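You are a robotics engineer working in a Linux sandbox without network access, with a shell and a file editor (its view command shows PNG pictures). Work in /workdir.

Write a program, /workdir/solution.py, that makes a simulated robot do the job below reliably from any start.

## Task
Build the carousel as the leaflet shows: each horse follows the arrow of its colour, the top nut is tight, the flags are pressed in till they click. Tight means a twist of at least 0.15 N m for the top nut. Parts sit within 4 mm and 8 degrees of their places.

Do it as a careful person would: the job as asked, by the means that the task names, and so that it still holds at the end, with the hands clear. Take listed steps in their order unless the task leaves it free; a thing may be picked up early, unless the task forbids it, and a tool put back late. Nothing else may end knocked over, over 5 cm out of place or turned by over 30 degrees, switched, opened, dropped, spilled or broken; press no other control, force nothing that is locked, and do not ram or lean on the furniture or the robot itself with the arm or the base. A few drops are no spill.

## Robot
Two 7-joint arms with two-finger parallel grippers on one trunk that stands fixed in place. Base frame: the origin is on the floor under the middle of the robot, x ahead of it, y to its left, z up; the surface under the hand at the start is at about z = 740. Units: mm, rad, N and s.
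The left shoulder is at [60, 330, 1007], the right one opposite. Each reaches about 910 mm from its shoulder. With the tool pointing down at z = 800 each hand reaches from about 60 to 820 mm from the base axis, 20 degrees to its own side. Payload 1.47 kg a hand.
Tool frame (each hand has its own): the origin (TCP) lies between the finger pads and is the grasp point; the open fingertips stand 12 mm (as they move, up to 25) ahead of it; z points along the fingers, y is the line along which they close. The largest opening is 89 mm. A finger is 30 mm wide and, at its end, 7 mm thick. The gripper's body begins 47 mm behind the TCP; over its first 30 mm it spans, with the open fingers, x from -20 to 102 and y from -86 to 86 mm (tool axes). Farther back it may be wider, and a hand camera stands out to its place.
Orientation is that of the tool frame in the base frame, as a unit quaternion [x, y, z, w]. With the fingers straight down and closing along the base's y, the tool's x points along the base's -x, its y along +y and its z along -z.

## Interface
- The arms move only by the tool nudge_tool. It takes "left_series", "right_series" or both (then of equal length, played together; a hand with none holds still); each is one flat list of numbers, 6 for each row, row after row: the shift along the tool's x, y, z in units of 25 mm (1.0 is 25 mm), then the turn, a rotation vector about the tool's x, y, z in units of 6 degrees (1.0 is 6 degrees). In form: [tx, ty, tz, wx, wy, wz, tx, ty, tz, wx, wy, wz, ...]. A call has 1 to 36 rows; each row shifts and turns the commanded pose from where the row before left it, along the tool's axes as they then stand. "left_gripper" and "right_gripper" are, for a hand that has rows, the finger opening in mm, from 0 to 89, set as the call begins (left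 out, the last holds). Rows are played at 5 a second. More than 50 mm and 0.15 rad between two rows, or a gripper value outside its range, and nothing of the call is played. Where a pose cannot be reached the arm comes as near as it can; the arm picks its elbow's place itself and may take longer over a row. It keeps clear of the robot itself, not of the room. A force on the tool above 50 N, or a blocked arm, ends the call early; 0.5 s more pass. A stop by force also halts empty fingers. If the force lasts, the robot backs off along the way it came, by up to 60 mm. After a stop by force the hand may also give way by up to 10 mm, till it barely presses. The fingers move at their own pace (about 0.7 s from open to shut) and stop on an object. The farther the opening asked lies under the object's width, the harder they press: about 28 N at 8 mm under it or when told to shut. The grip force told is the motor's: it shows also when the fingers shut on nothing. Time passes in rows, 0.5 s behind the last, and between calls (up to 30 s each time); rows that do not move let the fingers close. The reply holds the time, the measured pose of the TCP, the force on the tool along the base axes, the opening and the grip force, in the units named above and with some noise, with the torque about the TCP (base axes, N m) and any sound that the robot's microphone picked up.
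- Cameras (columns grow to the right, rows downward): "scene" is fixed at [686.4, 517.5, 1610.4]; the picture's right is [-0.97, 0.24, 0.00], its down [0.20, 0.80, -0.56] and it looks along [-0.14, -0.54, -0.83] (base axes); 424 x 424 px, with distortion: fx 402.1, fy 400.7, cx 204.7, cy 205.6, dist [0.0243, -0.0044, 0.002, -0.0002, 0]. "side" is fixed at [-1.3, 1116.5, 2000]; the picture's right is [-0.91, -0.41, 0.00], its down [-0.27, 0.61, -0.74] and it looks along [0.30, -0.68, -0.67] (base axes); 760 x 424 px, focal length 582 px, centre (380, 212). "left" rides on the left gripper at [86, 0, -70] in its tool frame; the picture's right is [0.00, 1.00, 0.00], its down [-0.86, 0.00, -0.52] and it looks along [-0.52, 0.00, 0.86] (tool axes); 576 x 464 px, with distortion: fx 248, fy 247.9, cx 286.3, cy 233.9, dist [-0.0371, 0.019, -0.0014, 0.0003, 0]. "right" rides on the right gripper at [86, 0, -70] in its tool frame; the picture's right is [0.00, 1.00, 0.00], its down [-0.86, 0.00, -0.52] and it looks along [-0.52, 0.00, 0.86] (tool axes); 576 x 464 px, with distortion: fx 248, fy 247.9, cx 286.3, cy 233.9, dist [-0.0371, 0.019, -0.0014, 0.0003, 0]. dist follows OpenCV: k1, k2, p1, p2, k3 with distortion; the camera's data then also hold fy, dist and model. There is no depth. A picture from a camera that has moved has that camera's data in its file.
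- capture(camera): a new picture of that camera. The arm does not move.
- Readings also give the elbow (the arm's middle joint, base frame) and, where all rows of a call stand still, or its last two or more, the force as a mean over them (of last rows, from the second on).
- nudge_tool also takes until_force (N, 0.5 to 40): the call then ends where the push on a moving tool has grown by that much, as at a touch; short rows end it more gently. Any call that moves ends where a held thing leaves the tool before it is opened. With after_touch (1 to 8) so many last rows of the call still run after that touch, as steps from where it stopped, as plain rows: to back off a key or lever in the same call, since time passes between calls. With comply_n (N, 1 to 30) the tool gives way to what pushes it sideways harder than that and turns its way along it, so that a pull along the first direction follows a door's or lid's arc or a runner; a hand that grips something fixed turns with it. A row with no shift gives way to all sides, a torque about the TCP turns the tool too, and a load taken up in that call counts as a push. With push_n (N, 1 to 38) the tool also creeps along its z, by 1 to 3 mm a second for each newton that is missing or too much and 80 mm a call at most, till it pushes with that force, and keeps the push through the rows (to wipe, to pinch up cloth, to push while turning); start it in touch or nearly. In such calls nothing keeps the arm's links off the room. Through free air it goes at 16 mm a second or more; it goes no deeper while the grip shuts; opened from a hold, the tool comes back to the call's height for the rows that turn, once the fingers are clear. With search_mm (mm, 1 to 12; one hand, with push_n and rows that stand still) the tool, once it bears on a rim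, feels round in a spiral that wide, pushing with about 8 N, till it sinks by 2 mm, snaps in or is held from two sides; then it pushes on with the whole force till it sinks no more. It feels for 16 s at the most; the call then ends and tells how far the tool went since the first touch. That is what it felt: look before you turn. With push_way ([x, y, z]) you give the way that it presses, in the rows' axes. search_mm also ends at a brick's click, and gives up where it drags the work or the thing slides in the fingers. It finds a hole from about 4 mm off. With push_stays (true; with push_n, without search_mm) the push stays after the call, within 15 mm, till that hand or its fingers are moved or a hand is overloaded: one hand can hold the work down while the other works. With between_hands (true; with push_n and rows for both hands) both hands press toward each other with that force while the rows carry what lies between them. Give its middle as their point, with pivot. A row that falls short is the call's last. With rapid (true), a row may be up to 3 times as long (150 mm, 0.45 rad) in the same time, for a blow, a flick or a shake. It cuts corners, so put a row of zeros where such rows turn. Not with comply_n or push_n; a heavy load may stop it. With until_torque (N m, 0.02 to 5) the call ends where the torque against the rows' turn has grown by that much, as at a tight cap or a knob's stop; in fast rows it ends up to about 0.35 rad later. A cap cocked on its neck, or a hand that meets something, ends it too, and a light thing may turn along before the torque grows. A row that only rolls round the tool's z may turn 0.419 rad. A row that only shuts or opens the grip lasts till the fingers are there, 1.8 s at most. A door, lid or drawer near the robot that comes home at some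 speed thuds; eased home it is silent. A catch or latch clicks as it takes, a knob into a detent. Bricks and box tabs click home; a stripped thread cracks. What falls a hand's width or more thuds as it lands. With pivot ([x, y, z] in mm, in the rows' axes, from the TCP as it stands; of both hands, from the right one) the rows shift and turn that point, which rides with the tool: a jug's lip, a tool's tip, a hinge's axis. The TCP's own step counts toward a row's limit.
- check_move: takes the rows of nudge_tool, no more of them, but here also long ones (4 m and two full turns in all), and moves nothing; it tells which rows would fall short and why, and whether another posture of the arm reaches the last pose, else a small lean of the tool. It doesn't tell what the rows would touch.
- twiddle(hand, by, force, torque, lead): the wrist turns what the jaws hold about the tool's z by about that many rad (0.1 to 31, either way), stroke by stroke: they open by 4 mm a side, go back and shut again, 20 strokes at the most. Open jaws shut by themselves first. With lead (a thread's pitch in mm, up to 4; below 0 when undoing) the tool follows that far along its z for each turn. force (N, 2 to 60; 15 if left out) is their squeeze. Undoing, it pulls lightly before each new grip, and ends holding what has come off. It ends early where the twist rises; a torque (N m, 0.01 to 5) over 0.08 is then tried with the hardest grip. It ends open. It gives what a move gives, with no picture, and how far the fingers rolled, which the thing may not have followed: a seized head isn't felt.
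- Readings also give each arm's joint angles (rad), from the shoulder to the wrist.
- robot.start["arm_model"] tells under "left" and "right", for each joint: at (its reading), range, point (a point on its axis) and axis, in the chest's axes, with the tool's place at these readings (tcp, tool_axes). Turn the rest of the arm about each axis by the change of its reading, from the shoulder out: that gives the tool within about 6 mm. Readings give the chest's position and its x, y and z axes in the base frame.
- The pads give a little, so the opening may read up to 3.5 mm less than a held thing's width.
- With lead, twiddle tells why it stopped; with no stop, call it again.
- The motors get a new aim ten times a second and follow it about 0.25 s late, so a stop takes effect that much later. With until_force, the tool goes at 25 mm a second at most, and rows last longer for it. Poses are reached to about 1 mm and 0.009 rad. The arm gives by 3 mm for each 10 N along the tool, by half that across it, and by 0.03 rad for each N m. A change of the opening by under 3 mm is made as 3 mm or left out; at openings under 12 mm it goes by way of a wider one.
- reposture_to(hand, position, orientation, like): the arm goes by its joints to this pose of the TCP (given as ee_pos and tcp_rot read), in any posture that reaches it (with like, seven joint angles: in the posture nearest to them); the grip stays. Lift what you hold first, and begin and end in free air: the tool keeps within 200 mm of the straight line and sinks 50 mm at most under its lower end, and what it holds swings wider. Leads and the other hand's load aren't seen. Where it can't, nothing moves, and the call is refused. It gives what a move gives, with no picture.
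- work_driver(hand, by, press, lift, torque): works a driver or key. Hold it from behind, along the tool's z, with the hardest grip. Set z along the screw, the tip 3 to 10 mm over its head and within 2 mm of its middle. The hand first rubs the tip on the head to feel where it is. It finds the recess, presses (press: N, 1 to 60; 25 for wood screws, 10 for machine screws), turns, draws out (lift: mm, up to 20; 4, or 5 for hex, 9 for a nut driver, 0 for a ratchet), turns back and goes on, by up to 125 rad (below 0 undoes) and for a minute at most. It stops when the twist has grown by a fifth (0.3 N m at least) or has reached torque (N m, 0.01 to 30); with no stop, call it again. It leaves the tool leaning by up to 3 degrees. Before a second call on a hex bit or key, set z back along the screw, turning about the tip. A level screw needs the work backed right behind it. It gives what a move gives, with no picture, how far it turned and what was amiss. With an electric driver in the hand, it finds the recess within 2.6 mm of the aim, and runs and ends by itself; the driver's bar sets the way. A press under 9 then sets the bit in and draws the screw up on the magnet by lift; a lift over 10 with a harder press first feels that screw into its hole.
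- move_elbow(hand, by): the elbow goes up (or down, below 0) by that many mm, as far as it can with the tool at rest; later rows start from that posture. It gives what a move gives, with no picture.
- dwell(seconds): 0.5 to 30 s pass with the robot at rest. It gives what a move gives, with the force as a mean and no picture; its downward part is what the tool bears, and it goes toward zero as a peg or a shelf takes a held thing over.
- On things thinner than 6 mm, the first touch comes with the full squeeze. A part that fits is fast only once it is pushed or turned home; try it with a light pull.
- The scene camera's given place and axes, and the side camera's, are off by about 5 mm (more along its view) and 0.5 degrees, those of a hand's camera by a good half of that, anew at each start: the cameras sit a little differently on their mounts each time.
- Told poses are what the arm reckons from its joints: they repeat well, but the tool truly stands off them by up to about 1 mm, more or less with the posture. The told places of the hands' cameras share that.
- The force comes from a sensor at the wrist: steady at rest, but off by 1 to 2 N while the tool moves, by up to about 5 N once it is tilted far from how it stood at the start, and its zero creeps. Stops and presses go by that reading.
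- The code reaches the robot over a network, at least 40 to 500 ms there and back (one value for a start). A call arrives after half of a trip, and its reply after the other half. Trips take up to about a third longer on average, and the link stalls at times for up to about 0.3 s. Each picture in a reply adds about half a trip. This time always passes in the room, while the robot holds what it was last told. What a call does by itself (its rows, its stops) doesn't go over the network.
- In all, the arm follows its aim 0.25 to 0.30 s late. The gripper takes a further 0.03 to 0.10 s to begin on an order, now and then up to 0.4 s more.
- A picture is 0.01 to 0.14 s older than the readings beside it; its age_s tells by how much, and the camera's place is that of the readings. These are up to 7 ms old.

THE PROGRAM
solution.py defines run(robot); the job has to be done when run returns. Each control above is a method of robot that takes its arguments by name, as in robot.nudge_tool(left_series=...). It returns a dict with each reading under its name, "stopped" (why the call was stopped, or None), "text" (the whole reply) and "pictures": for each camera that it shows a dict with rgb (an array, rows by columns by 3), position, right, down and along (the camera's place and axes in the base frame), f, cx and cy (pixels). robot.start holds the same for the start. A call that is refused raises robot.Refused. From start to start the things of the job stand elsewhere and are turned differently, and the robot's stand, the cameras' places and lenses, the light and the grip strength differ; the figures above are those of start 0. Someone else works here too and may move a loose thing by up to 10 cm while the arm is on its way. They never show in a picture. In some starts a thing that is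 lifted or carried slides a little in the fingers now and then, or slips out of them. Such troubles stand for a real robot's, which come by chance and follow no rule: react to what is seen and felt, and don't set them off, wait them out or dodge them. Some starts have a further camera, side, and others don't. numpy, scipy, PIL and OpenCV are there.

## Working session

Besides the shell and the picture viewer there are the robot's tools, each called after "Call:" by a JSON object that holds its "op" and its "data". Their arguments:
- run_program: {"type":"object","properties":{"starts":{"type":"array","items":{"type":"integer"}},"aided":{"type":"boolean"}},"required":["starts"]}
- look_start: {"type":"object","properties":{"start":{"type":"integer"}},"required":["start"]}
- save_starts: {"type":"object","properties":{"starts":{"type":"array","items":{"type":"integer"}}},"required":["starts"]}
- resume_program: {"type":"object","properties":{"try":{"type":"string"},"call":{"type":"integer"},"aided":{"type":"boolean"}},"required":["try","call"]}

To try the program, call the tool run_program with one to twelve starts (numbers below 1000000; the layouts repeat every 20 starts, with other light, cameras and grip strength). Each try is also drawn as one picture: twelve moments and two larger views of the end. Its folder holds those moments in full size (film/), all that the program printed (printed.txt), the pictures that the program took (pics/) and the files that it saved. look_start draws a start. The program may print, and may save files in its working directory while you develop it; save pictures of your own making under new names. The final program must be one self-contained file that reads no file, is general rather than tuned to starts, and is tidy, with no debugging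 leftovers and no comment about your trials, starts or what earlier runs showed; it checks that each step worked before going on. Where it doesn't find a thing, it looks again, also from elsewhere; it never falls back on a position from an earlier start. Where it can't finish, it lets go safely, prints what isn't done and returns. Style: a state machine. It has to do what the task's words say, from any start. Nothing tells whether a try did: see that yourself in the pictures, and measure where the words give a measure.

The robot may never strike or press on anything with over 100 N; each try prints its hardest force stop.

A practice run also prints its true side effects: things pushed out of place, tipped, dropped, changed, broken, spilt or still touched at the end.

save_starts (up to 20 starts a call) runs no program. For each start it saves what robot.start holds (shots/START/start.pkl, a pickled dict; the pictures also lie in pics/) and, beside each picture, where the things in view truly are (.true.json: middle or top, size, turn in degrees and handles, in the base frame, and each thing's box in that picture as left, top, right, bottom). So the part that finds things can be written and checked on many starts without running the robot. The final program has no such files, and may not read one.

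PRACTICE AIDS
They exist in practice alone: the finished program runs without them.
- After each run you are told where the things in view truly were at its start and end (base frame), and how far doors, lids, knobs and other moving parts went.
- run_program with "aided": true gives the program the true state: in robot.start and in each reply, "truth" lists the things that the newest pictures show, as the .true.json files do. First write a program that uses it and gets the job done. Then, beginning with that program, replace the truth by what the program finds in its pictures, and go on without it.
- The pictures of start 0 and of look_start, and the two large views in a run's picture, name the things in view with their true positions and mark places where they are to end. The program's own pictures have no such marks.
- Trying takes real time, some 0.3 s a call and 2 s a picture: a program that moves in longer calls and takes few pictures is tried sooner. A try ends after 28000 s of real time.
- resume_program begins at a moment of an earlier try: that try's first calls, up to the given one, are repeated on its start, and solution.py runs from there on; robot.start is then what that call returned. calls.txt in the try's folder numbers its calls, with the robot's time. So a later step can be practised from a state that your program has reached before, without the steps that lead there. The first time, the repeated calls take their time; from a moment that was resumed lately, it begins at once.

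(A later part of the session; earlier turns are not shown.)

View /workdir/v/a.png

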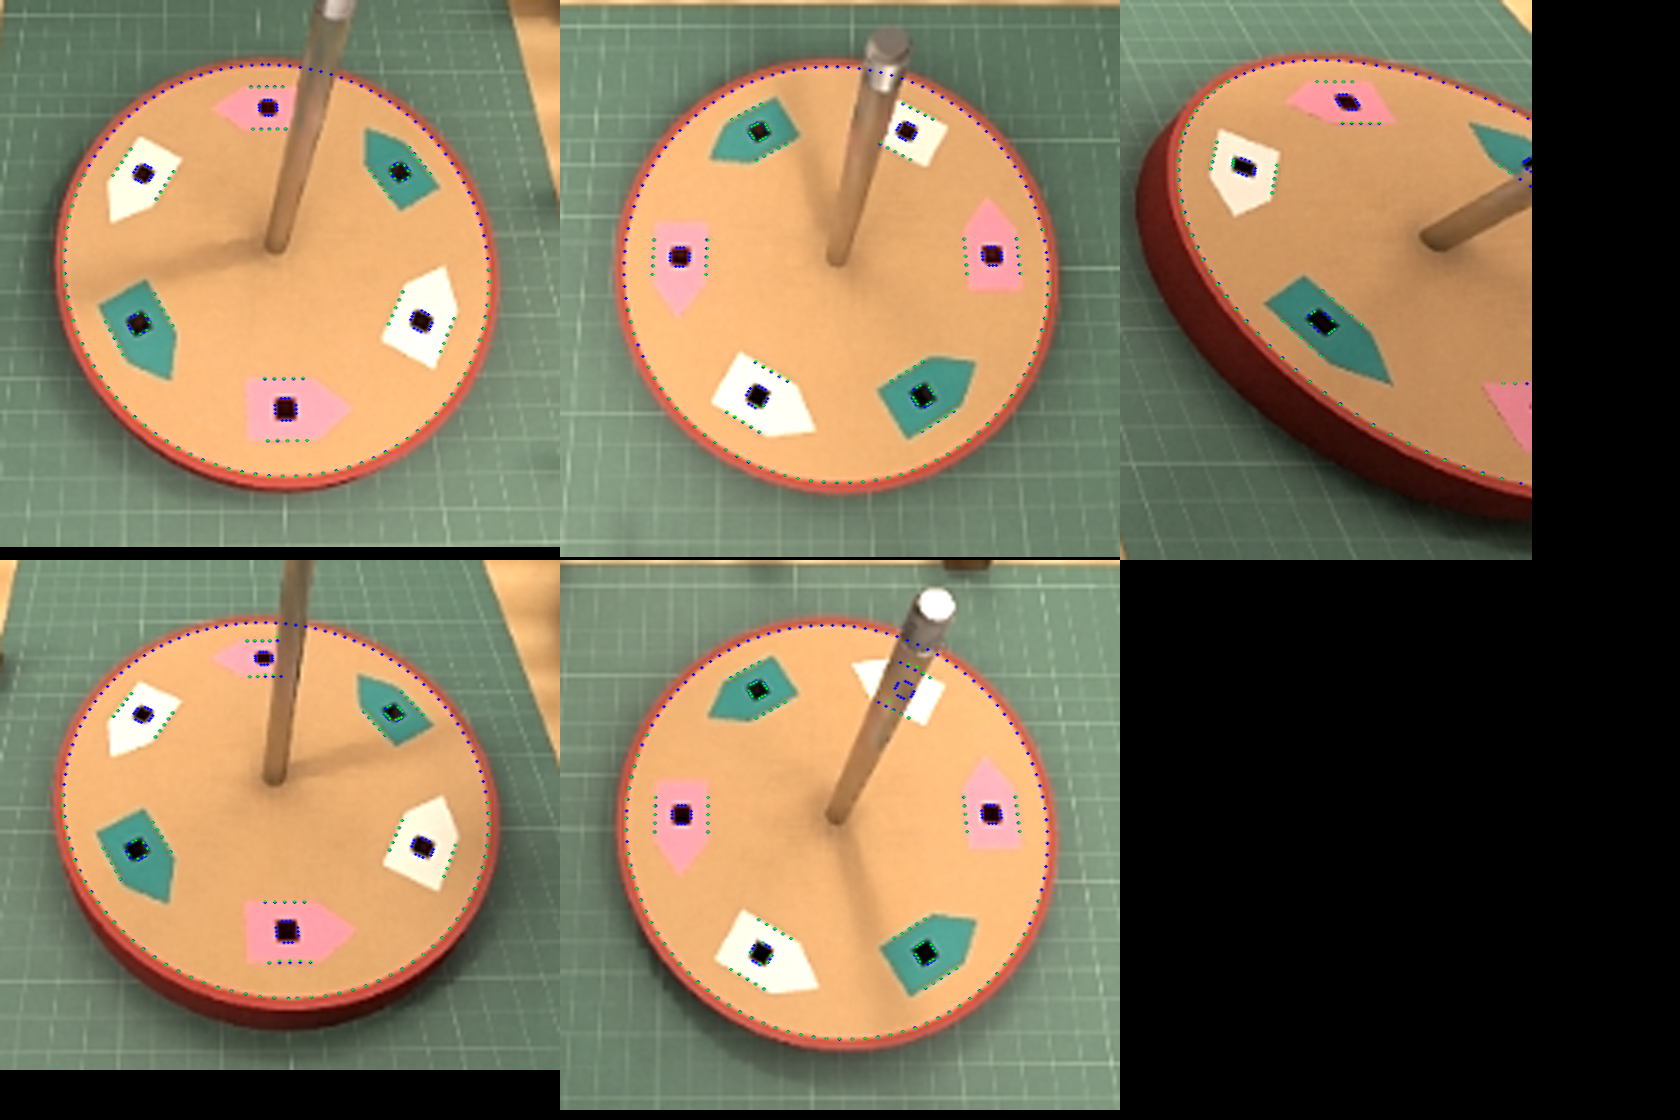

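```bash
cd /workdir && ls && ls src dev runs && cat src/a_vision.py
```

```text
dev
pics
runs
shots
show.py
solution.py
src
start0
v
dev:
cal1.py
cal_r0.npy
col1.py
e1.py
e10.py
e11.py
e2.py
e3.py
e4.py
e5.py
e6.py
e7.py
e8.py
e9.py
geo.py
ik_t.py
lib0.py
lib1.py
m1.py
m2.py
m3.py
st12.py
t1.py
t2.py
t3.py
t4.py
tile.py
vt.py

runs:
002_start0
003_start0
004_start0
005_start12
006_start12
007_start12
008_start12
009_start12
010_start12
011_start12
012_start12

src:
a_vision.py
b_arm.py
"""Builds the toy carousel: column, six horses, canopy disc, roof, top nut, six flags.

Lengths are in mm, angles in degrees, forces in N. A pose is a 4 x 4 matrix in the base frame.
"""
import cv2
import numpy as np
from scipy.optimize import least_squares
from scipy.spatial.transform import Rotation

TABLE = 740.0
UP = np.array([0.0, 0.0, 1.0])


# ---------------------------------------------------------------- geometry

def frame(origin=(0, 0, 0), yaw=0.0):
    pose = np.eye(4)
    pose[:3, :3] = Rotation.from_euler("z", yaw, degrees=True).as_matrix()
    pose[:3, 3] = origin
    return pose


def turned(vector):
    """A pure turn, given as a rotation vector in degrees."""
    pose = np.eye(4)
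    pose[:3, :3] = Rotation.from_rotvec(np.radians(vector)).as_matrix()
    return pose


def shifted(pose, shift, turn=(0, 0, 0)):
    """The pose shifted, and turned about its own origin, along the base axes."""
    moved = turned(turn) @ pose
    moved[:3, 3] = pose[:3, 3] + shift
    return moved


def apply(pose, points):
    return np.asarray(points, float) @ pose[:3, :3].T + pose[:3, 3]


def yaw_of(pose):
    return bearing(pose[:3, 0])


def lean_of(pose):
    return float(np.degrees(np.arccos(np.clip(abs(pose[2, 2]), 0, 1))))


def wrap(angle, period=360.0):
    return (angle + period / 2) % period - period / 2


def bearing(vector):
    return float(np.degrees(np.arctan2(vector[1], vector[0])))


def apart(a, b):
    """The level distance between two poses or points."""
    a, b = (np.asarray(c)[:2, 3] if np.ndim(c) == 2 else np.asarray(c)[:2] for c in (a, b))
    return float(np.linalg.norm(a - b))


def polar(radius, angle, z=0.0):
    radius, angle, z = np.broadcast_arrays(radius, np.radians(angle), z)
    return np.stack([radius * np.cos(angle), radius * np.sin(angle), z], -1).astype(float)


def line(a, b, count):
    return np.linspace(np.asarray(a, float), np.asarray(b, float), count)


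def ramp(value, low, high):
    return np.clip((value - low) / (high - low), 0, 1)


# ---------------------------------------------------------------- pictures

WOOD = np.array([0.24, -0.39])
PAINTS = ("pink", "white", "teal")


def chroma(rgb):
    """log(red / green) and log(blue / green): the colour without its brightness."""
    logs = np.log(cv2.GaussianBlur(rgb, (0, 0), 0.7) + 4)
    return logs[..., [0, 2]] - logs[..., [1]]


class View:
    """A picture with its camera, corrected by the camera's true seat on its mount."""

    def __init__(self, picture, mount, cast):
        self.rgb = picture["rgb"].astype(np.float32)
        self.focal = np.array([picture["f"], picture.get("fy", picture["f"])])
        self.middle = np.array([picture["cx"], picture["cy"]])
        self.dist = np.array(picture.get("dist", np.zeros(5)), float)
        self.told = np.eye(4)
        self.told[:3] = np.stack([picture[k] for k in ("right", "down", "along", "position")], 1)
        self.remount(mount)
        self.maps = self._colour_maps(cast)

    def remount(self, mount):
        self.camera = self.told @ frame(mount[:3]) @ turned(mount[3:])
        self.eye = self.camera[:3, 3]

    def _colour_maps(self, cast):
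        u, v = np.moveaxis(chroma(self.rgb) - cast.astype(np.float32), 2, 0)
        light = cv2.GaussianBlur(self.rgb.max(2), (0, 0), 0.7)
        light /= np.percentile(light, 90)
        lit = ramp(light, 0.12, 0.22)
        rough = cv2.medianBlur(self.rgb.astype(np.uint8), 21).astype(np.float32)
        contrast = np.linalg.norm(self.rgb - rough, axis=2) / (np.linalg.norm(rough, axis=2) + 20)
        maps = {
            "teal": ramp(u, -0.30, -0.52) * ramp(light, 0.06, 0.12),
            "mat": ramp(u, 0.0, -0.12) * ramp(u, -0.50, -0.36) * lit,
            "white": ramp(v, -0.38, -0.24) * ramp(u, -0.14, -0.04) * ramp(u, 0.36, 0.24)
            * ramp(light, 0.28, 0.42),
            "pink": ramp(v, -0.22, -0.08) * ramp(u, 0.25, 0.38) * ramp(u, 0.88, 0.72) * lit,
            "red": ramp(u, 0.45, 0.75) * ramp(v, 0.02, -0.08) * ramp(v, -0.7, -0.5) * lit,
            "wood": ramp(v, -0.26, -0.34) * ramp(v, -0.78, -0.62) * ramp(u, 0.0, 0.1)
            * ramp(u, 0.55, 0.42) * lit,
            "gold": ramp(v + 0.6 * (u - 0.25), -0.56, -0.74) * ramp(u, -0.05, 0.1) * lit,
            "yellow": ramp(v, -0.7, -1.05) * lit,
            "dark": ramp(light, 0.36, 0.2) * ramp(np.hypot(u, v), 0.5, 0.35),
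            "spot": ramp(contrast, 0.05, 0.25) * ramp(rough[..., 1] / (rough[..., 0] + 4), 1.2, 1.5),
        }
        maps["stripe"] = np.maximum(maps["red"], maps["white"])
        maps["paint"] = np.max([maps[colour] for colour in PAINTS], axis=0)
        return {name: image.astype(np.float32) for name, image in maps.items()}

    def project(self, points):
        local = (np.asarray(points, float) - self.eye) @ self.camera[:3, :3]
        depth = np.maximum(local[..., 2], 1e-3)
        x, y = np.clip(local[..., 0] / depth, -3, 3), np.clip(local[..., 1] / depth, -3, 3)
        k1, k2, p1, p2, k3 = self.dist
        r2 = x * x + y * y
        gain = 1 + r2 * (k1 + r2 * (k2 + r2 * k3))
        bent = np.stack([x * gain + 2 * p1 * x * y + p2 * (r2 + 2 * x * x),
                         y * gain + 2 * p2 * x * y + p1 * (r2 + 2 * y * y)], -1)
        return bent * self.focal + self.middle

    @staticmethod
    def sample(image, pixels):
        listed = pixels.reshape(-1, 2).astype(np.float32)
        padded = np.pad(listed, ((0, 1024 - len(listed) % 1024), (0, 0))).reshape(-1, 1024, 2)
        values = cv2.remap(image, padded, None, cv2.INTER_LINEAR)
        values = values.reshape(-1, *image.shape[2:])[:len(listed)]
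        return values.reshape(*pixels.shape[:-1], *image.shape[2:])

    def shows(self, colour, points):
        """How much each point is seen in that colour, from 0 to 1."""
        return self.sample(self.maps[colour], self.project(points))

    def cast_at(self, points):
        """How far the colour of the wood at these points lies from its neutral value."""
        return np.median(self.sample(chroma(self.rgb), self.project(points)), axis=0) - WOOD

    def edges(self, curve, colour, reach):
        """Finds the colour step next to each point of a curve.

        Gives the points that have one, the step's pixel, its normal and its strength."""
        pixels = self.project(curve)
        along = np.gradient(pixels, axis=0)
        along /= np.linalg.norm(along, axis=1, keepdims=True) + 1e-9
        normal = along[:, ::-1] * [1, -1]
        offsets = np.arange(-reach - 2, reach + 2.01, 0.5)
        across = pixels[:, None] + offsets[:, None] * normal[:, None]
        profile = sum(self.sample(self.rgb, across + s * along[:, None]) for s in (-0.8, 0, 0.8))
        step = profile[:, 4:] - profile[:, :-4] + profile[:, 3:-1] - profile[:, 1:-3]
        slope, offsets = np.linalg.norm(step, axis=2) / 6, offsets[2:-2]
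        peaks = (slope[:, 1:-1] >= slope[:, :-2]) & (slope[:, 1:-1] >= slope[:, 2:])
        favour = np.exp(-0.5 * (offsets[1:-1] / reach) ** 2)
        best = np.argmax(slope[:, 1:-1] * peaks * favour, axis=1)
        index = np.arange(len(pixels))
        before, top, after = (slope[index, best + k] for k in range(3))
        offset = offsets[best + 1] + 0.25 * (after - before) / np.maximum(2 * top - before - after, 1e-6)
        found = pixels + np.clip(offset, -reach - 1, reach + 1)[:, None] * normal
        sides = found[:, None] + np.array([-2.2, 2.2])[:, None] * normal[:, None]
        good = peaks[index, best] & (top > 5)
        good &= self.sample(self.maps[colour], sides).max(1) > 0.3
        if colour != "dark":
            good &= self.sample(self.maps["dark"], sides).max(1) < 0.5
        good &= np.all((found > 4) & (found < np.array(self.rgb.shape[1::-1]) - 5), axis=1)
        return curve[good], found[good], normal[good], np.minimum(top[good] / 25, 1)


# ---------------------------------------------------------------- the kit

def lathe(profile, count, rings=4):
    """Points and outward normals of a turned surface; the profile runs from below upward."""
    points, normals = [], []
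    angles = (np.arange(count) + 0.5) * 360 / count
    for (r0, z0), (r1, z1) in zip(profile, profile[1:]):
        for share in (np.arange(rings) + 0.5) / rings:
            points.append(polar(r0 + (r1 - r0) * share, angles, z0 + (z1 - z0) * share))
            normals.append(polar(z1 - z0, angles, r0 - r1) / np.hypot(z1 - z0, r0 - r1))
    return np.concatenate(points), np.concatenate(normals)


def flat(points):
    points = np.asarray(points, float).reshape(-1, 3)
    return points, np.tile(UP, (len(points), 1))


def filled(corners, pitch):
    """Grid points inside a polygon."""
    corners = np.array(corners, np.float32)
    axes = [np.arange(low + pitch / 2, high, pitch) for low, high in zip(corners.min(0), corners.max(0))]
    return np.array([(a, b) for a in axes[0] for b in axes[1]
                     if cv2.pointPolygonTest(corners, (float(a), float(b)), False) > 0])


def plate(corners, half_width):
    """Points throughout an upright plate with that outline in x and z."""
    layers = np.linspace(0.3 - half_width, half_width - 0.3, int(1.5 * half_width) + 1)
    return np.array([(x, y, z) for x, z in filled(corners, 1.0) for y in layers])


def striped(points, normals, red_at):
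    red = np.cos(6 * (np.arctan2(points[:, 1], points[:, 0]) - np.radians(red_at))) > 0
    return [("red", points[red], normals[red]), ("white", points[~red], normals[~red])]


def arc(radius, z, middle, half, pitch=1.5):
    count = max(4, int(np.radians(2 * half) * radius / pitch))
    return polar(radius, middle + np.linspace(-half, half, count), z)


def drum(eye, radius, low, high, colour, pitch=1.5):
    """The near lower rim and the two sides of an upright cylinder, as seen from the eye."""
    toward = bearing(eye)
    half = np.degrees(np.arccos(min(radius / max(np.hypot(*eye[:2]), 1e-6), 0.95)))
    count = max(3, int((high - low) / pitch / 2))
    sides = [(colour, polar(radius, toward + s * half, np.linspace(low + 1.5, high - 1.5, count)))
             for s in (-1, 1)]
    return [(colour, arc(radius, low, toward, half, pitch))] + sides


class Part:
    """A part's shape about its axis, with the origin at its lower end.

    cloud: (colour, points, normals) of its surface; core: the same, whichever way it is turned;
    outline(eye): (colour, curve) of the edges that an eye at that place sees."""
    period = 360.0
    rest = 0.0
    slender = False

    def outline(self, eye):
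        raise NotImplementedError


class Base(Part):
    """The origin is the middle of the platform; x points at one of the six sockets."""
    name, period = "base", 60.0
    HEIGHT, RADIUS, RING, ROD, SOCKET = 19.0, 75.0, 53.0, 151.0, 15.0

    def __init__(self):
        rim = [("red", *lathe([(75, -15), (75, 0), (72, 0)], 36, 1))]
        inside = np.concatenate([polar(53, np.arange(30, 360, 60)), arc(39, 0, 0, 170, 20), arc(67, 0, 0, 170, 20)])
        paint = [(x, y, 0) for x in (-7.5, -5, 5, 7.5) for y in (-9, -5, 0, 5, 9)]
        self.core = rim + [("wood", *flat(arc(67, 0, 0, 170, 25))), ("paint", *flat(arc(53, 0, 0, 175, 13)))]
        self.cloud = rim + [("wood", *flat(inside)),
                            ("paint", *flat([apply(self.socket(60 * k), paint) for k in range(6)]))]

    def socket(self, angle):
        return frame(polar(self.RING, angle), angle)

    def outline(self, eye):
        curves = [("red", arc(71.8, 0, 0, 179, 4))]
        for angle in range(0, 360, 60):
            socket = self.socket(angle)
            curves += [("dark", apply(socket @ frame(yaw=side), line((3.2, -1.2, 0), (3.2, 1.2, 0), 3)))
                       for side in (0, 90, 180, 270)]
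            curves += [("paint", apply(socket, line((x, -6, 0), (x, 6, 0), 5))) for x in (-9, 9)]
        return curves

    def arrow(self, views, pose, angle):
        """The colour of the arrow at a socket, and 1 if it points anticlockwise, else -1."""
        def seen(colour, points):
            points = apply(pose @ self.socket(angle), points)
            return np.median([view.shows(colour, points).mean() for view in views])

        colour = max(PAINTS, key=lambda paint: seen(paint, arc(7, 0, 0, 160, 3)))
        return colour, max((1, -1), key=lambda way: seen(colour, line((0, 14 * way, 0), (0, 16 * way, 0), 3)))


class Column(Part):
    name, period = "column", 60.0
    height, width, radius, hold = 88.0, 34.0, 17.0, 98.0

    def __init__(self):
        surface = lathe([(17, 0), (17, 88), (6, 88)], 48, 6)
        self.cloud = striped(*surface, 15)
        self.core = [(colour, *lathe([(17, 0), (17, 88), (6, 88)], 11, 2)) for colour in ("red", "white")]

    def outline(self, eye):
        toward = bearing(eye)
        seams = [("red", polar(17, angle, np.linspace(5, 83, 12))) for angle in range(0, 360, 30)
                 if abs(wrap(angle - toward)) < 50]
        return drum(eye, 17, 0, 88, "stripe") + seams + [("stripe", arc(17, 88, toward + 180, 90))]


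class Disc(Part):
    name, period, rest = "canopy disc", 60.0, 12.0
    height, width, radius, hold = 23.0, 26.0, 76.0, 34.5
    THICK, RING = 8.0, 64.0

    def __init__(self):
        rim = [("teal", *flat(arc(72, 8, 0, 178, 6)))]
        self.core = [("teal", *flat(arc(r, 8, 0, 165, 30))) for r in (57, 69)]
        self.cloud = rim + [("spot", *flat(polar(self.RING, np.arange(0, 360, 60), 8)))]

    def hole(self, angle):
        return [("teal", polar(self.RING, angle, 8) + arc(2.65, 0, 0, 168, 1))]

    def outline(self, eye):
        toward = bearing(eye)
        curves = [("teal", arc(13, 8, toward, 70)), ("teal", arc(13, 23, toward + 180, 70))]
        return curves + [curve for angle in range(0, 360, 60) for curve in self.hole(angle)]


class Roof(Part):
    name, period = "roof", 60.0
    height, width, radius, hold = 42.0, 28.0, 50.0, 54.5

    def __init__(self):
        hub = [("gold", *lathe([(14, 28), (14, 42), (6, 42)], 12, 2))]
        self.cloud = striped(*lathe([(50, 1), (14, 28)], 48, 5), 45) + hub
        self.core = [(colour, *lathe([(50, 1), (20, 24)], 11, 2)) for colour in ("red", "white")] + hub

    def outline(self, eye):
        toward = bearing(eye)
        seams = [("red", line(polar(46, angle, 4), polar(18, angle, 25), 8))
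                 for angle in range(0, 360, 30) if abs(wrap(angle - toward)) < 100]
        return seams + [("stripe", arc(50, 0.5, toward, 110, 2)), ("gold", arc(14, 28, toward, 70))]


class Nut(Part):
    name, period = "top nut", 0.0
    height, width, radius, hold = 34.0, 25.0, 12.5, 28.0

    def __init__(self):
        profile = [(12.5, 0), (12.5, 15), (5, 20), (7.5, 26), (5, 32), (0, 34)]
        self.cloud = [("gold", *lathe(profile[:2], 24, 5)), ("gold", *lathe(profile[1:], 16, 2))]
        self.core = [("gold", *lathe(profile, 6, 1))]

    def outline(self, eye):
        middle = np.array([0, 0, 26.3])
        ray = (eye - middle) / np.linalg.norm(eye - middle)
        across = polar(1, bearing(eye) + 90)
        x, y, _ = arc(7.5, 0, 90, 80, 1).T
        ball = middle + x[:, None] * across + y[:, None] * np.cross(ray, across)
        return drum(eye, 12.5, 0, 15, "gold", 1) + [("gold", ball)]


class Horse(Part):
    """x is the way that the horse looks."""
    height, width, radius, hold, slender = 102.0, 6.0, 24.0, 107.0, True
    BODY = [(-23, 41), (-21, 50.5), (-6, 51.5), (-6, 44), (5.5, 44), (5.5, 54), (11, 69), (16, 64.5),
            (23.5, 55), (21, 54), (14, 55), (14, 49), (19.5, 45), (19.5, 32), (17, 32), (16, 41),
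            (13, 41), (12, 33), (9, 28), (7.5, 41), (-6, 41), (-7, 34), (-10.5, 27), (-12.5, 34),
            (-19, 29), (-19.5, 34), (-14, 41), (-15, 48), (-19.5, 48), (-20.5, 40)]

    def __init__(self, colour):
        self.colour, self.name = colour, colour + " horse"
        saddle = [(-5.5, 44), (5.5, 44), (5.5, 52.5), (-5.5, 52.5)]
        pole = [plate([(-3, low), (3, low), (3, high), (-3, high)], 3) for low, high in ((17, 41), (52, 102))]
        self.cloud = [(colour, *flat(plate(self.BODY, 4))),
                      ("gold", *flat(np.concatenate(pole + [plate(saddle, 4.5)])))]
        self.core = [("gold", *flat(line((0, 0, 54), (0, 0, 99), 8))), (colour, *flat(arc(12, 48, 0, 165, 6)))]

    def outline(self, eye):
        side = np.sign(eye[1])
        curves = [("gold", line((-1.5, 3 * side, 0), (1.5, 3 * side, 0), 5))]
        for x in (-3, 3):
            y = 3 * side * (-1 if eye[0] * x > 9 else 1)
            curves += [("gold", line((x, y, 3), (x, y, 24), 9)), ("gold", line((x, y, 72), (x, y, 99), 9))]
        return curves


class Flag(Part):
    """x is the way that the pennant points."""
    name, rest = "flag", 3.0
    height, width, radius, hold, slender = 45.0, 4.0, 20.0, 45.5, True
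    PEG, COLLAR = 8.0, 20.0
    PENNANT = [(2, 32), (20, 38.5), (2, 45)]

    def __init__(self):
        stem = [lathe([(5.8, 8), (5.8, 20), (2, 20)], 36, 10)[0], lathe([(1.8, 20), (1.8, 45)], 10, 25)[0]]
        self.cloud = [("yellow", *flat(np.concatenate(stem + [plate(self.PENNANT, 0.6)])))]
        self.core = [("yellow", *flat(line((0, 0, 10), (0, 0, 42), 9)))]

    def outline(self, eye):
        return drum(eye, 6, 8, 20, "gold", 0.8)


BASE, COLUMN, DISC, ROOF, NUT, FLAG = Base(), Column(), Disc(), Roof(), Nut(), Flag()
HORSES = {colour: Horse(colour) for colour in PAINTS}


# ---------------------------------------------------------------- finding parts

def in_sight(view, cloud, pose, slender):
    """The colours and points of a cloud that the view can see, with the area that each stands for."""
    groups = [(colour, apply(pose, points), normals @ pose[:3, :3].T) for colour, points, normals in cloud]
    if slender:
        points = np.concatenate([group[1] for group in groups])
        ranges = np.linalg.norm(points - view.eye, axis=1)
        order = np.argsort(ranges)
        cells = np.floor(view.project(points[order]) * ranges.mean() / view.focal / 1.5) @ [1, 10000]
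        nearest = np.zeros(len(points), bool)
        nearest[order[np.unique(cells, return_index=True)[1]]] = True
        masks = np.split(nearest, np.cumsum([len(group[1]) for group in groups])[:-1])
        return [(colour, points[mask], np.ones(mask.sum())) for (colour, points, _), mask in zip(groups, masks)]
    seen = []
    for colour, points, normals in groups:
        rays = view.eye - points
        facing = np.sum(normals * rays, 1) / np.linalg.norm(rays, axis=1)
        seen.append((colour, points[facing > 0], facing[facing > 0]))
    return seen


def likeness(view, seen, shifts):
    """For each shift: how well the picture shows the points' colours (0 to 1), and the area explained."""
    sums = np.array([view.shows(colour, points + shifts[:, None]) @ areas for colour, points, areas in seen])
    totals = np.array([areas.sum() + 1e-6 for _, _, areas in seen])[:, None]
    return np.exp(np.mean(np.log(sums / totals + 0.05), axis=0)) / 1.05, np.sum(sums - 0.4 * totals, axis=0)


def score(view, part, pose):
    return float(likeness(view, in_sight(view, part.cloud, pose, part.slender), np.zeros((1, 3)))[0][0])


def grid(reach, count):
    steps = np.linspace(-reach, reach, count)
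    return np.array([(x, y, 0) for x in steps for y in steps])


def climb(views, part, pose, reach, swing):
    """The likeliest pose within that reach and swing of a pose, after its score in the first view."""
    swing = min(swing, part.period / 2)
    while True:
        shifts = grid(reach, 7)
        count = 2 * int(max(2, swing / min(15, 1 + part.period / 15))) + 1
        turns = np.linspace(-swing, swing, count if swing else 1)
        scores = np.zeros((len(turns), len(shifts)))
        for view in views:
            for row, turn in zip(scores, turns):
                seen = in_sight(view, part.cloud, shifted(pose, 0, turn * UP), part.slender)
                row += likeness(view, seen, shifts)[int(part.slender)]
        scores -= 1e-3 * np.linalg.norm(shifts, axis=1) / reach
        turn, shift = np.unravel_index(np.argmax(scores), scores.shape)
        pose = shifted(pose, shifts[shift], turns[turn] * UP)
        if reach < 1:
            return score(views[0], part, pose), pose
        reach, swing = reach * 0.45, min(swing * 0.5, 3 * swing / count)


def search(view, part, spots, least):
    """The poses among the spots at which an upright part scores at least that, best first."""
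    scores = []
    for chunk in np.array_split(spots, len(spots) // 150 + 1):
        middle = chunk.mean(0)
        scores.append(likeness(view, in_sight(view, part.core, frame(middle), False), chunk - middle)[0])
    scores, found = np.concatenate(scores), []
    for _ in range(12):
        if scores.max() < 0.25:
            break
        spot = spots[np.argmax(scores)]
        scores[np.linalg.norm(spots - spot, axis=1) < 22] = 0
        found.append(climb([view], part, frame(spot), 6, 180))
    kept = []
    for value, pose in sorted(found, key=lambda item: -item[0]):
        if value >= least and all(apart(pose, other) > 25 for _, other in kept):
            kept.append((value, pose))
    return kept


def matches(view, outline, pose, reach):
    """Pairs the points of an outline with the edges that the picture shows next to them."""
    inverse = np.linalg.inv(pose)
    curves = outline(apply(inverse, view.eye))
    found = [view.edges(apply(pose, curve), colour, reach) for colour, curve in curves]
    points, pixels, normals, weights = (np.concatenate(column) for column in zip(*found))
    return apply(inverse, points), pixels, normals, weights


def misfit(view, pose, points, pixels, normals, weights):
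    return np.sum((view.project(apply(pose, points)) - pixels) * normals, axis=1) * weights


def fit(view, outline, pose, doubt, prior=None):
    """Fits a pose to the picture's edges. doubt is how far it may lie from the prior, as three
    shifts and three turns along the base axes. Gives the pose and the count of edges that agree."""
    prior = pose if prior is None else prior
    doubt = np.maximum(np.array(doubt, float), 1e-3)
    turn = Rotation.from_matrix(pose[:3, :3] @ prior[:3, :3].T).as_rotvec(degrees=True)
    change = np.r_[pose[:3, 3] - prior[:3, 3], turn]
    agreeing = 0
    for reach in (3.0, 2.0, 1.5):
        pairs = matches(view, outline, pose, reach)
        if len(pairs[0]) < 6:
            return pose, 0
        for _ in range(5):
            errors = misfit(view, pose, *pairs)
            trials = change + 0.01 * np.eye(6)
            slopes = np.stack([misfit(view, shifted(prior, t[:3], t[3:]), *pairs) - errors
                               for t in trials], 1) / 0.01
            trust = 4 / (1 + (errors / (0.25 * reach)) ** 2)
            normal = slopes.T @ (trust[:, None] * slopes) + np.diag(doubt ** -2)
            change = change - np.linalg.solve(normal, slopes.T @ (trust * errors) + change / doubt ** 2)
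            pose = shifted(prior, change[:3], change[3:])
        agreeing = int(np.sum(np.abs(misfit(view, pose, *pairs)) < 0.6 * pairs[3]))
    return pose, agreeing


def calibrate(views, poses):
    """From several views of the base: the camera's seat, the base's pose and the error in pixels."""
    pairs = [matches(view, BASE.outline, pose, 1.5) for view, pose in zip(views, poses)]

    def errors(values):
        for view in views:
            view.remount(values[:6])
        pose = frame(values[6:9], values[9])
        edges = [misfit(view, pose, *pair) for view, pair in zip(views, pairs)]
        return np.concatenate(edges + [values[:3] / 10, values[3:6]])

    guess = np.r_[np.zeros(6), np.mean([pose[:3, 3] for pose in poses], 0), yaw_of(poses[0])]
    guess = least_squares(errors, guess).x
    result = least_squares(errors, guess, loss="cauchy", f_scale=0.3)
    return result.x[:6], frame(result.x[6:9], result.x[9]), float(np.median(np.abs(errors(result.x))))
```

```bash
cd /workdir && cat src/b_arm.py && cat dev/vt.py
```

```text
# ---------------------------------------------------------------- the arms

FINGERS = 24.7


class Trouble(Exception):
    """Something that the job cannot go on from."""


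def upright(position, facing):
    """The tool pointing straight down, with its camera toward that bearing."""
    return frame(position, facing) @ np.diag([1.0, -1.0, -1.0, 1.0])


class Link:
    """Calls the robot and keeps its newest readings."""

    def __init__(self, robot):
        self.robot, self.readings = robot, robot.start

    def call(self, control, **arguments):
        self.readings = getattr(self.robot, control)(**arguments)
        return self.readings


class Arm:
    """One arm with its gripper and camera. aim is the pose that it was last told."""

    def __init__(self, link, side):
        self.link, self.side, self.outward = link, side, 1 if side == "left" else -1
        start = link.robot.start
        model, chest = start["arm_model"][side], np.array(start["chest position"])
        self.zero, self.limits = np.array(model["at"]), np.array(model["range"])
        self.pivots, self.axes = np.array(model["point"]) + chest, np.array(model["axis"])
        self.axes /= np.linalg.norm(self.axes, axis=1, keepdims=True)
        self.tool = frame(np.array(model["tcp"]) + chest)
        self.tool[:3, :3] = Rotation.from_matrix(np.array(model["tool_axes"]).T).as_matrix()
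        self.aim = self.pose
        self.mount, self.cast = np.zeros(6), np.zeros(2)
        self.offset = np.zeros(3)

    def reading(self, name):
        return np.array(self.link.readings[f"{self.side}_{name}"], float)

    @property
    def pose(self):
        pose = frame(self.reading("ee_pos"))
        pose[:3, :3] = Rotation.from_quat(self.reading("tcp_rot")).as_matrix()
        return pose

    def look(self):
        picture = self.link.call("capture", camera=self.side)["pictures"][self.side]
        return View(picture, self.mount, self.cast)

    def forward(self, joints):
        """The tool's pose and the elbow's place at these joint angles."""
        chain = np.eye(4)
        turns = Rotation.from_rotvec(self.axes * (joints - self.zero)[:, None]).as_matrix()
        for index, (turn, pivot) in enumerate(zip(turns, self.pivots)):
            if index == 3:
                elbow = apply(chain, pivot)
            joint = frame(pivot - turn @ pivot)
            joint[:3, :3] = turn
            chain = chain @ joint
        return chain @ self.tool, elbow

    def posture(self, pose, near=None):
        """Joint angles that reach a pose with the elbow up and hardly swung aside, or None."""
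        shoulder = self.pivots[0]
        heading = bearing(pose[:3, 3] - shoulder)
        aside = polar(1, heading + 90)

        def errors(joints):
            reached, elbow = self.forward(joints)
            turn = Rotation.from_matrix(reached[:3, :3] @ pose[:3, :3].T).as_rotvec()
            return np.r_[(reached - pose)[:3, 3] / 100, turn, (elbow - shoulder) @ aside / 20000]

        forearm = np.sign(pose[:3, 2] @ aside) * -2.0 if lean_of(pose) > 45 else 0.0
        found = []
        for roll in (-2.0, 2.0):
            seed = [np.radians(heading) * self.axes[0, 2], 0.3, 0, 1.9, forearm, 1.2, roll]
            result = least_squares(errors, seed, bounds=(self.limits + [0.15, -0.15]).T, max_nfev=80)
            if np.linalg.norm(result.fun[:6]) < 0.003 and result.x[5] > 0.3:
                swing = abs(result.fun[6]) * 20000
                found.append((swing + (0 if near is None else 10 * abs(result.x[6] - near[6])), result.x))
        return min(found, key=lambda item: item[0])[1] if found else None

    def jump(self, pose, near=None):
        """Goes by the joints, through free air. Tells whether it could."""
        joints = self.posture(pose, near)
        if joints is None:
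            return False
        try:
            self.link.call("reposture_to", hand=self.side, position=pose[:3, 3].tolist(), like=joints.tolist(),
                           orientation=Rotation.from_matrix(pose[:3, :3]).as_quat().tolist())
        except self.link.robot.Refused:
            return False
        arrived = not self.link.readings["stopped"]
        self.aim = pose if arrived else self.pose
        return arrived

    def rows(self, poses, pace, spin):
        rows, last = [], self.aim
        for pose in poses:
            turn = Rotation.from_matrix(last[:3, :3].T @ pose[:3, :3]).as_rotvec(degrees=True)
            shift = (pose - last)[:3, 3]
            count = int(np.ceil(max(np.linalg.norm(shift) / pace, np.linalg.norm(turn) / spin, 1) - 1e-6))
            for index in range(count):
                axes = (last @ turned(turn * index / count))[:3, :3]
                rows.append(np.r_[shift @ axes / 25, turn / 6] / count)
            last = pose
        return rows

    def move(self, *poses, pace=40.0, spin=8.0, opening=None, **options):
        """Goes straight through the poses, pace mm and spin degrees a row. Gives why it stopped, or None."""
        rows, self.aim = self.rows(poses, pace, spin), poses[-1]
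        if opening is not None:
            options[f"{self.side}_gripper"] = float(opening)
        for first in range(0, len(rows), 36):
            series = {f"{self.side}_series": np.concatenate(rows[first:first + 36]).tolist()}
            stopped = self.link.call("nudge_tool", **series, **options)["stopped"]
            if stopped:
                break
        if stopped or np.linalg.norm((self.pose - self.aim)[:3, 3]) > 4:
            self.aim = self.pose
        return stopped

    def lift(self, height, **options):
        return self.move(shifted(self.aim, height * UP), **options)

    def grip(self, opening):
        self.move(self.aim, self.aim, opening=opening)
        return float(self.reading("opening"))

    def settle(self, pose, within=0.25, tries=4):
        """Goes to a pose and trims what the joints leave over."""
        self.move(pose, pace=20)
        for _ in range(tries):
            left = (pose - self.pose)[:3, 3]
            if np.hypot(*left[:2]) < within:
                break
            self.move(shifted(self.aim, 0.8 * left))

    def roll_to(self, pose):
        """The turn about the vertical that leads to a pose within the wrist's range."""
        joints = self.posture(pose, self.reading("joint angles"))
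        short = wrap(yaw_of(pose) - yaw_of(self.aim))
        if joints is None:
            return short
        shoulder = self.pivots[0]
        swing = wrap(bearing(pose[:3, 3] - shoulder) - bearing(self.aim[:3, 3] - shoulder))
        rough = swing - np.degrees(joints[6] - self.reading("joint angles")[6])
        return rough + wrap(short - rough)

    def sweep(self, pose, by=(), **options):
        """Goes to a pose by way of these points, rolling evenly as it goes."""
        corners = np.array([self.aim[:3, 3], *by, pose[:3, 3]])
        lengths = np.r_[0, np.cumsum(np.linalg.norm(np.diff(corners, axis=0), axis=1) + 1e-6)]
        roll = self.roll_to(pose)
        shares = np.linspace(0, 1, int(max(lengths[-1] / 32, abs(roll) / 7.5)) + 2)[1:]
        path = []
        for share in shares:
            point = [np.interp(share * lengths[-1], lengths, column) for column in corners.T]
            path.append(shifted(pose, point - pose[:3, 3], (share - 1) * roll * UP))
        return self.move(*path, **options)
import sys,json,time,glob,re,os
exec(open('/workdir/src/a_vision.py').read())
np.set_printoptions(precision=2,suppress=True,linewidth=200)
def load(f):
    d=json.load(open(f.replace('.png','.json'))); d['rgb']=cv2.imread(f)[...,::-1].copy(); return d
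def V(f,mount=np.zeros(6),cast=None):
    p=load(f); return View(p,np.array(mount),np.zeros(2) if cast is None else cast)
def show(v,items,scale=4,box=None,pad=20):
    allp=np.concatenate([v.project(apply(pose,c)) for o,pose in items for _,c in o(apply(np.linalg.inv(pose),v.eye))])
    x0,y0=np.maximum(allp.min(0)-pad,0).astype(int); x1,y1=np.minimum(allp.max(0)+pad,[576,464]).astype(int)
    if box: 
        scale=box/max(x1-x0,y1-y0)
    im=cv2.resize(np.clip(v.rgb[y0:y1,x0:x1]*1.2,0,255).astype(np.uint8),None,fx=scale,fy=scale,interpolation=cv2.INTER_CUBIC)
    T=lambda p:tuple(np.round(((p-[x0,y0]+.5)*scale-.5)*8).astype(int))
    for o,pose in items:
        for _,c in o(apply(np.linalg.inv(pose),v.eye)):
            for p in v.project(apply(pose,c)): cv2.circle(im,T(p),8,(0,0,255),-1,cv2.LINE_AA,3)
        for p in matches(v,o,pose,1.5)[1]: cv2.circle(im,T(p),6,(0,255,0),-1,cv2.LINE_AA,3)
    return im[::-1,::-1,::-1].copy()
def sheet(ims,cols,out='/workdir/v/a.png'):
    H=max(i.shape[0] for i in ims);W=max(i.shape[1] for i in ims)
    ims=[cv2.copyMakeBorder(i,0,H-i.shape[0],0,W-i.shape[1],0) for i in ims]
    while len(ims)%cols: ims.append(ims[0]*0)
    cv2.imwrite(out,np.vstack([np.hstack(ims[r:r+cols]) for r in range(0,len(ims),cols)]))
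def classes(v):
    C=dict(teal=(0,200,200),mat=(0,90,0),white=(255,255,255),pink=(255,120,200),red=(255,0,0),wood=(110,80,50),gold=(200,140,0),yellow=(55,115,0),dark=(0,0,140))
    return np.clip(sum(v.maps[k][...,None]*np.array(c) for k,c in C.items()),0,255).astype(np.uint8)[::-1,::-1,::-1].copy()
def P(p): return f'{p[:3,3]} yaw {yaw_of(p):.1f} lean {np.degrees(p[:2,2])}'
```

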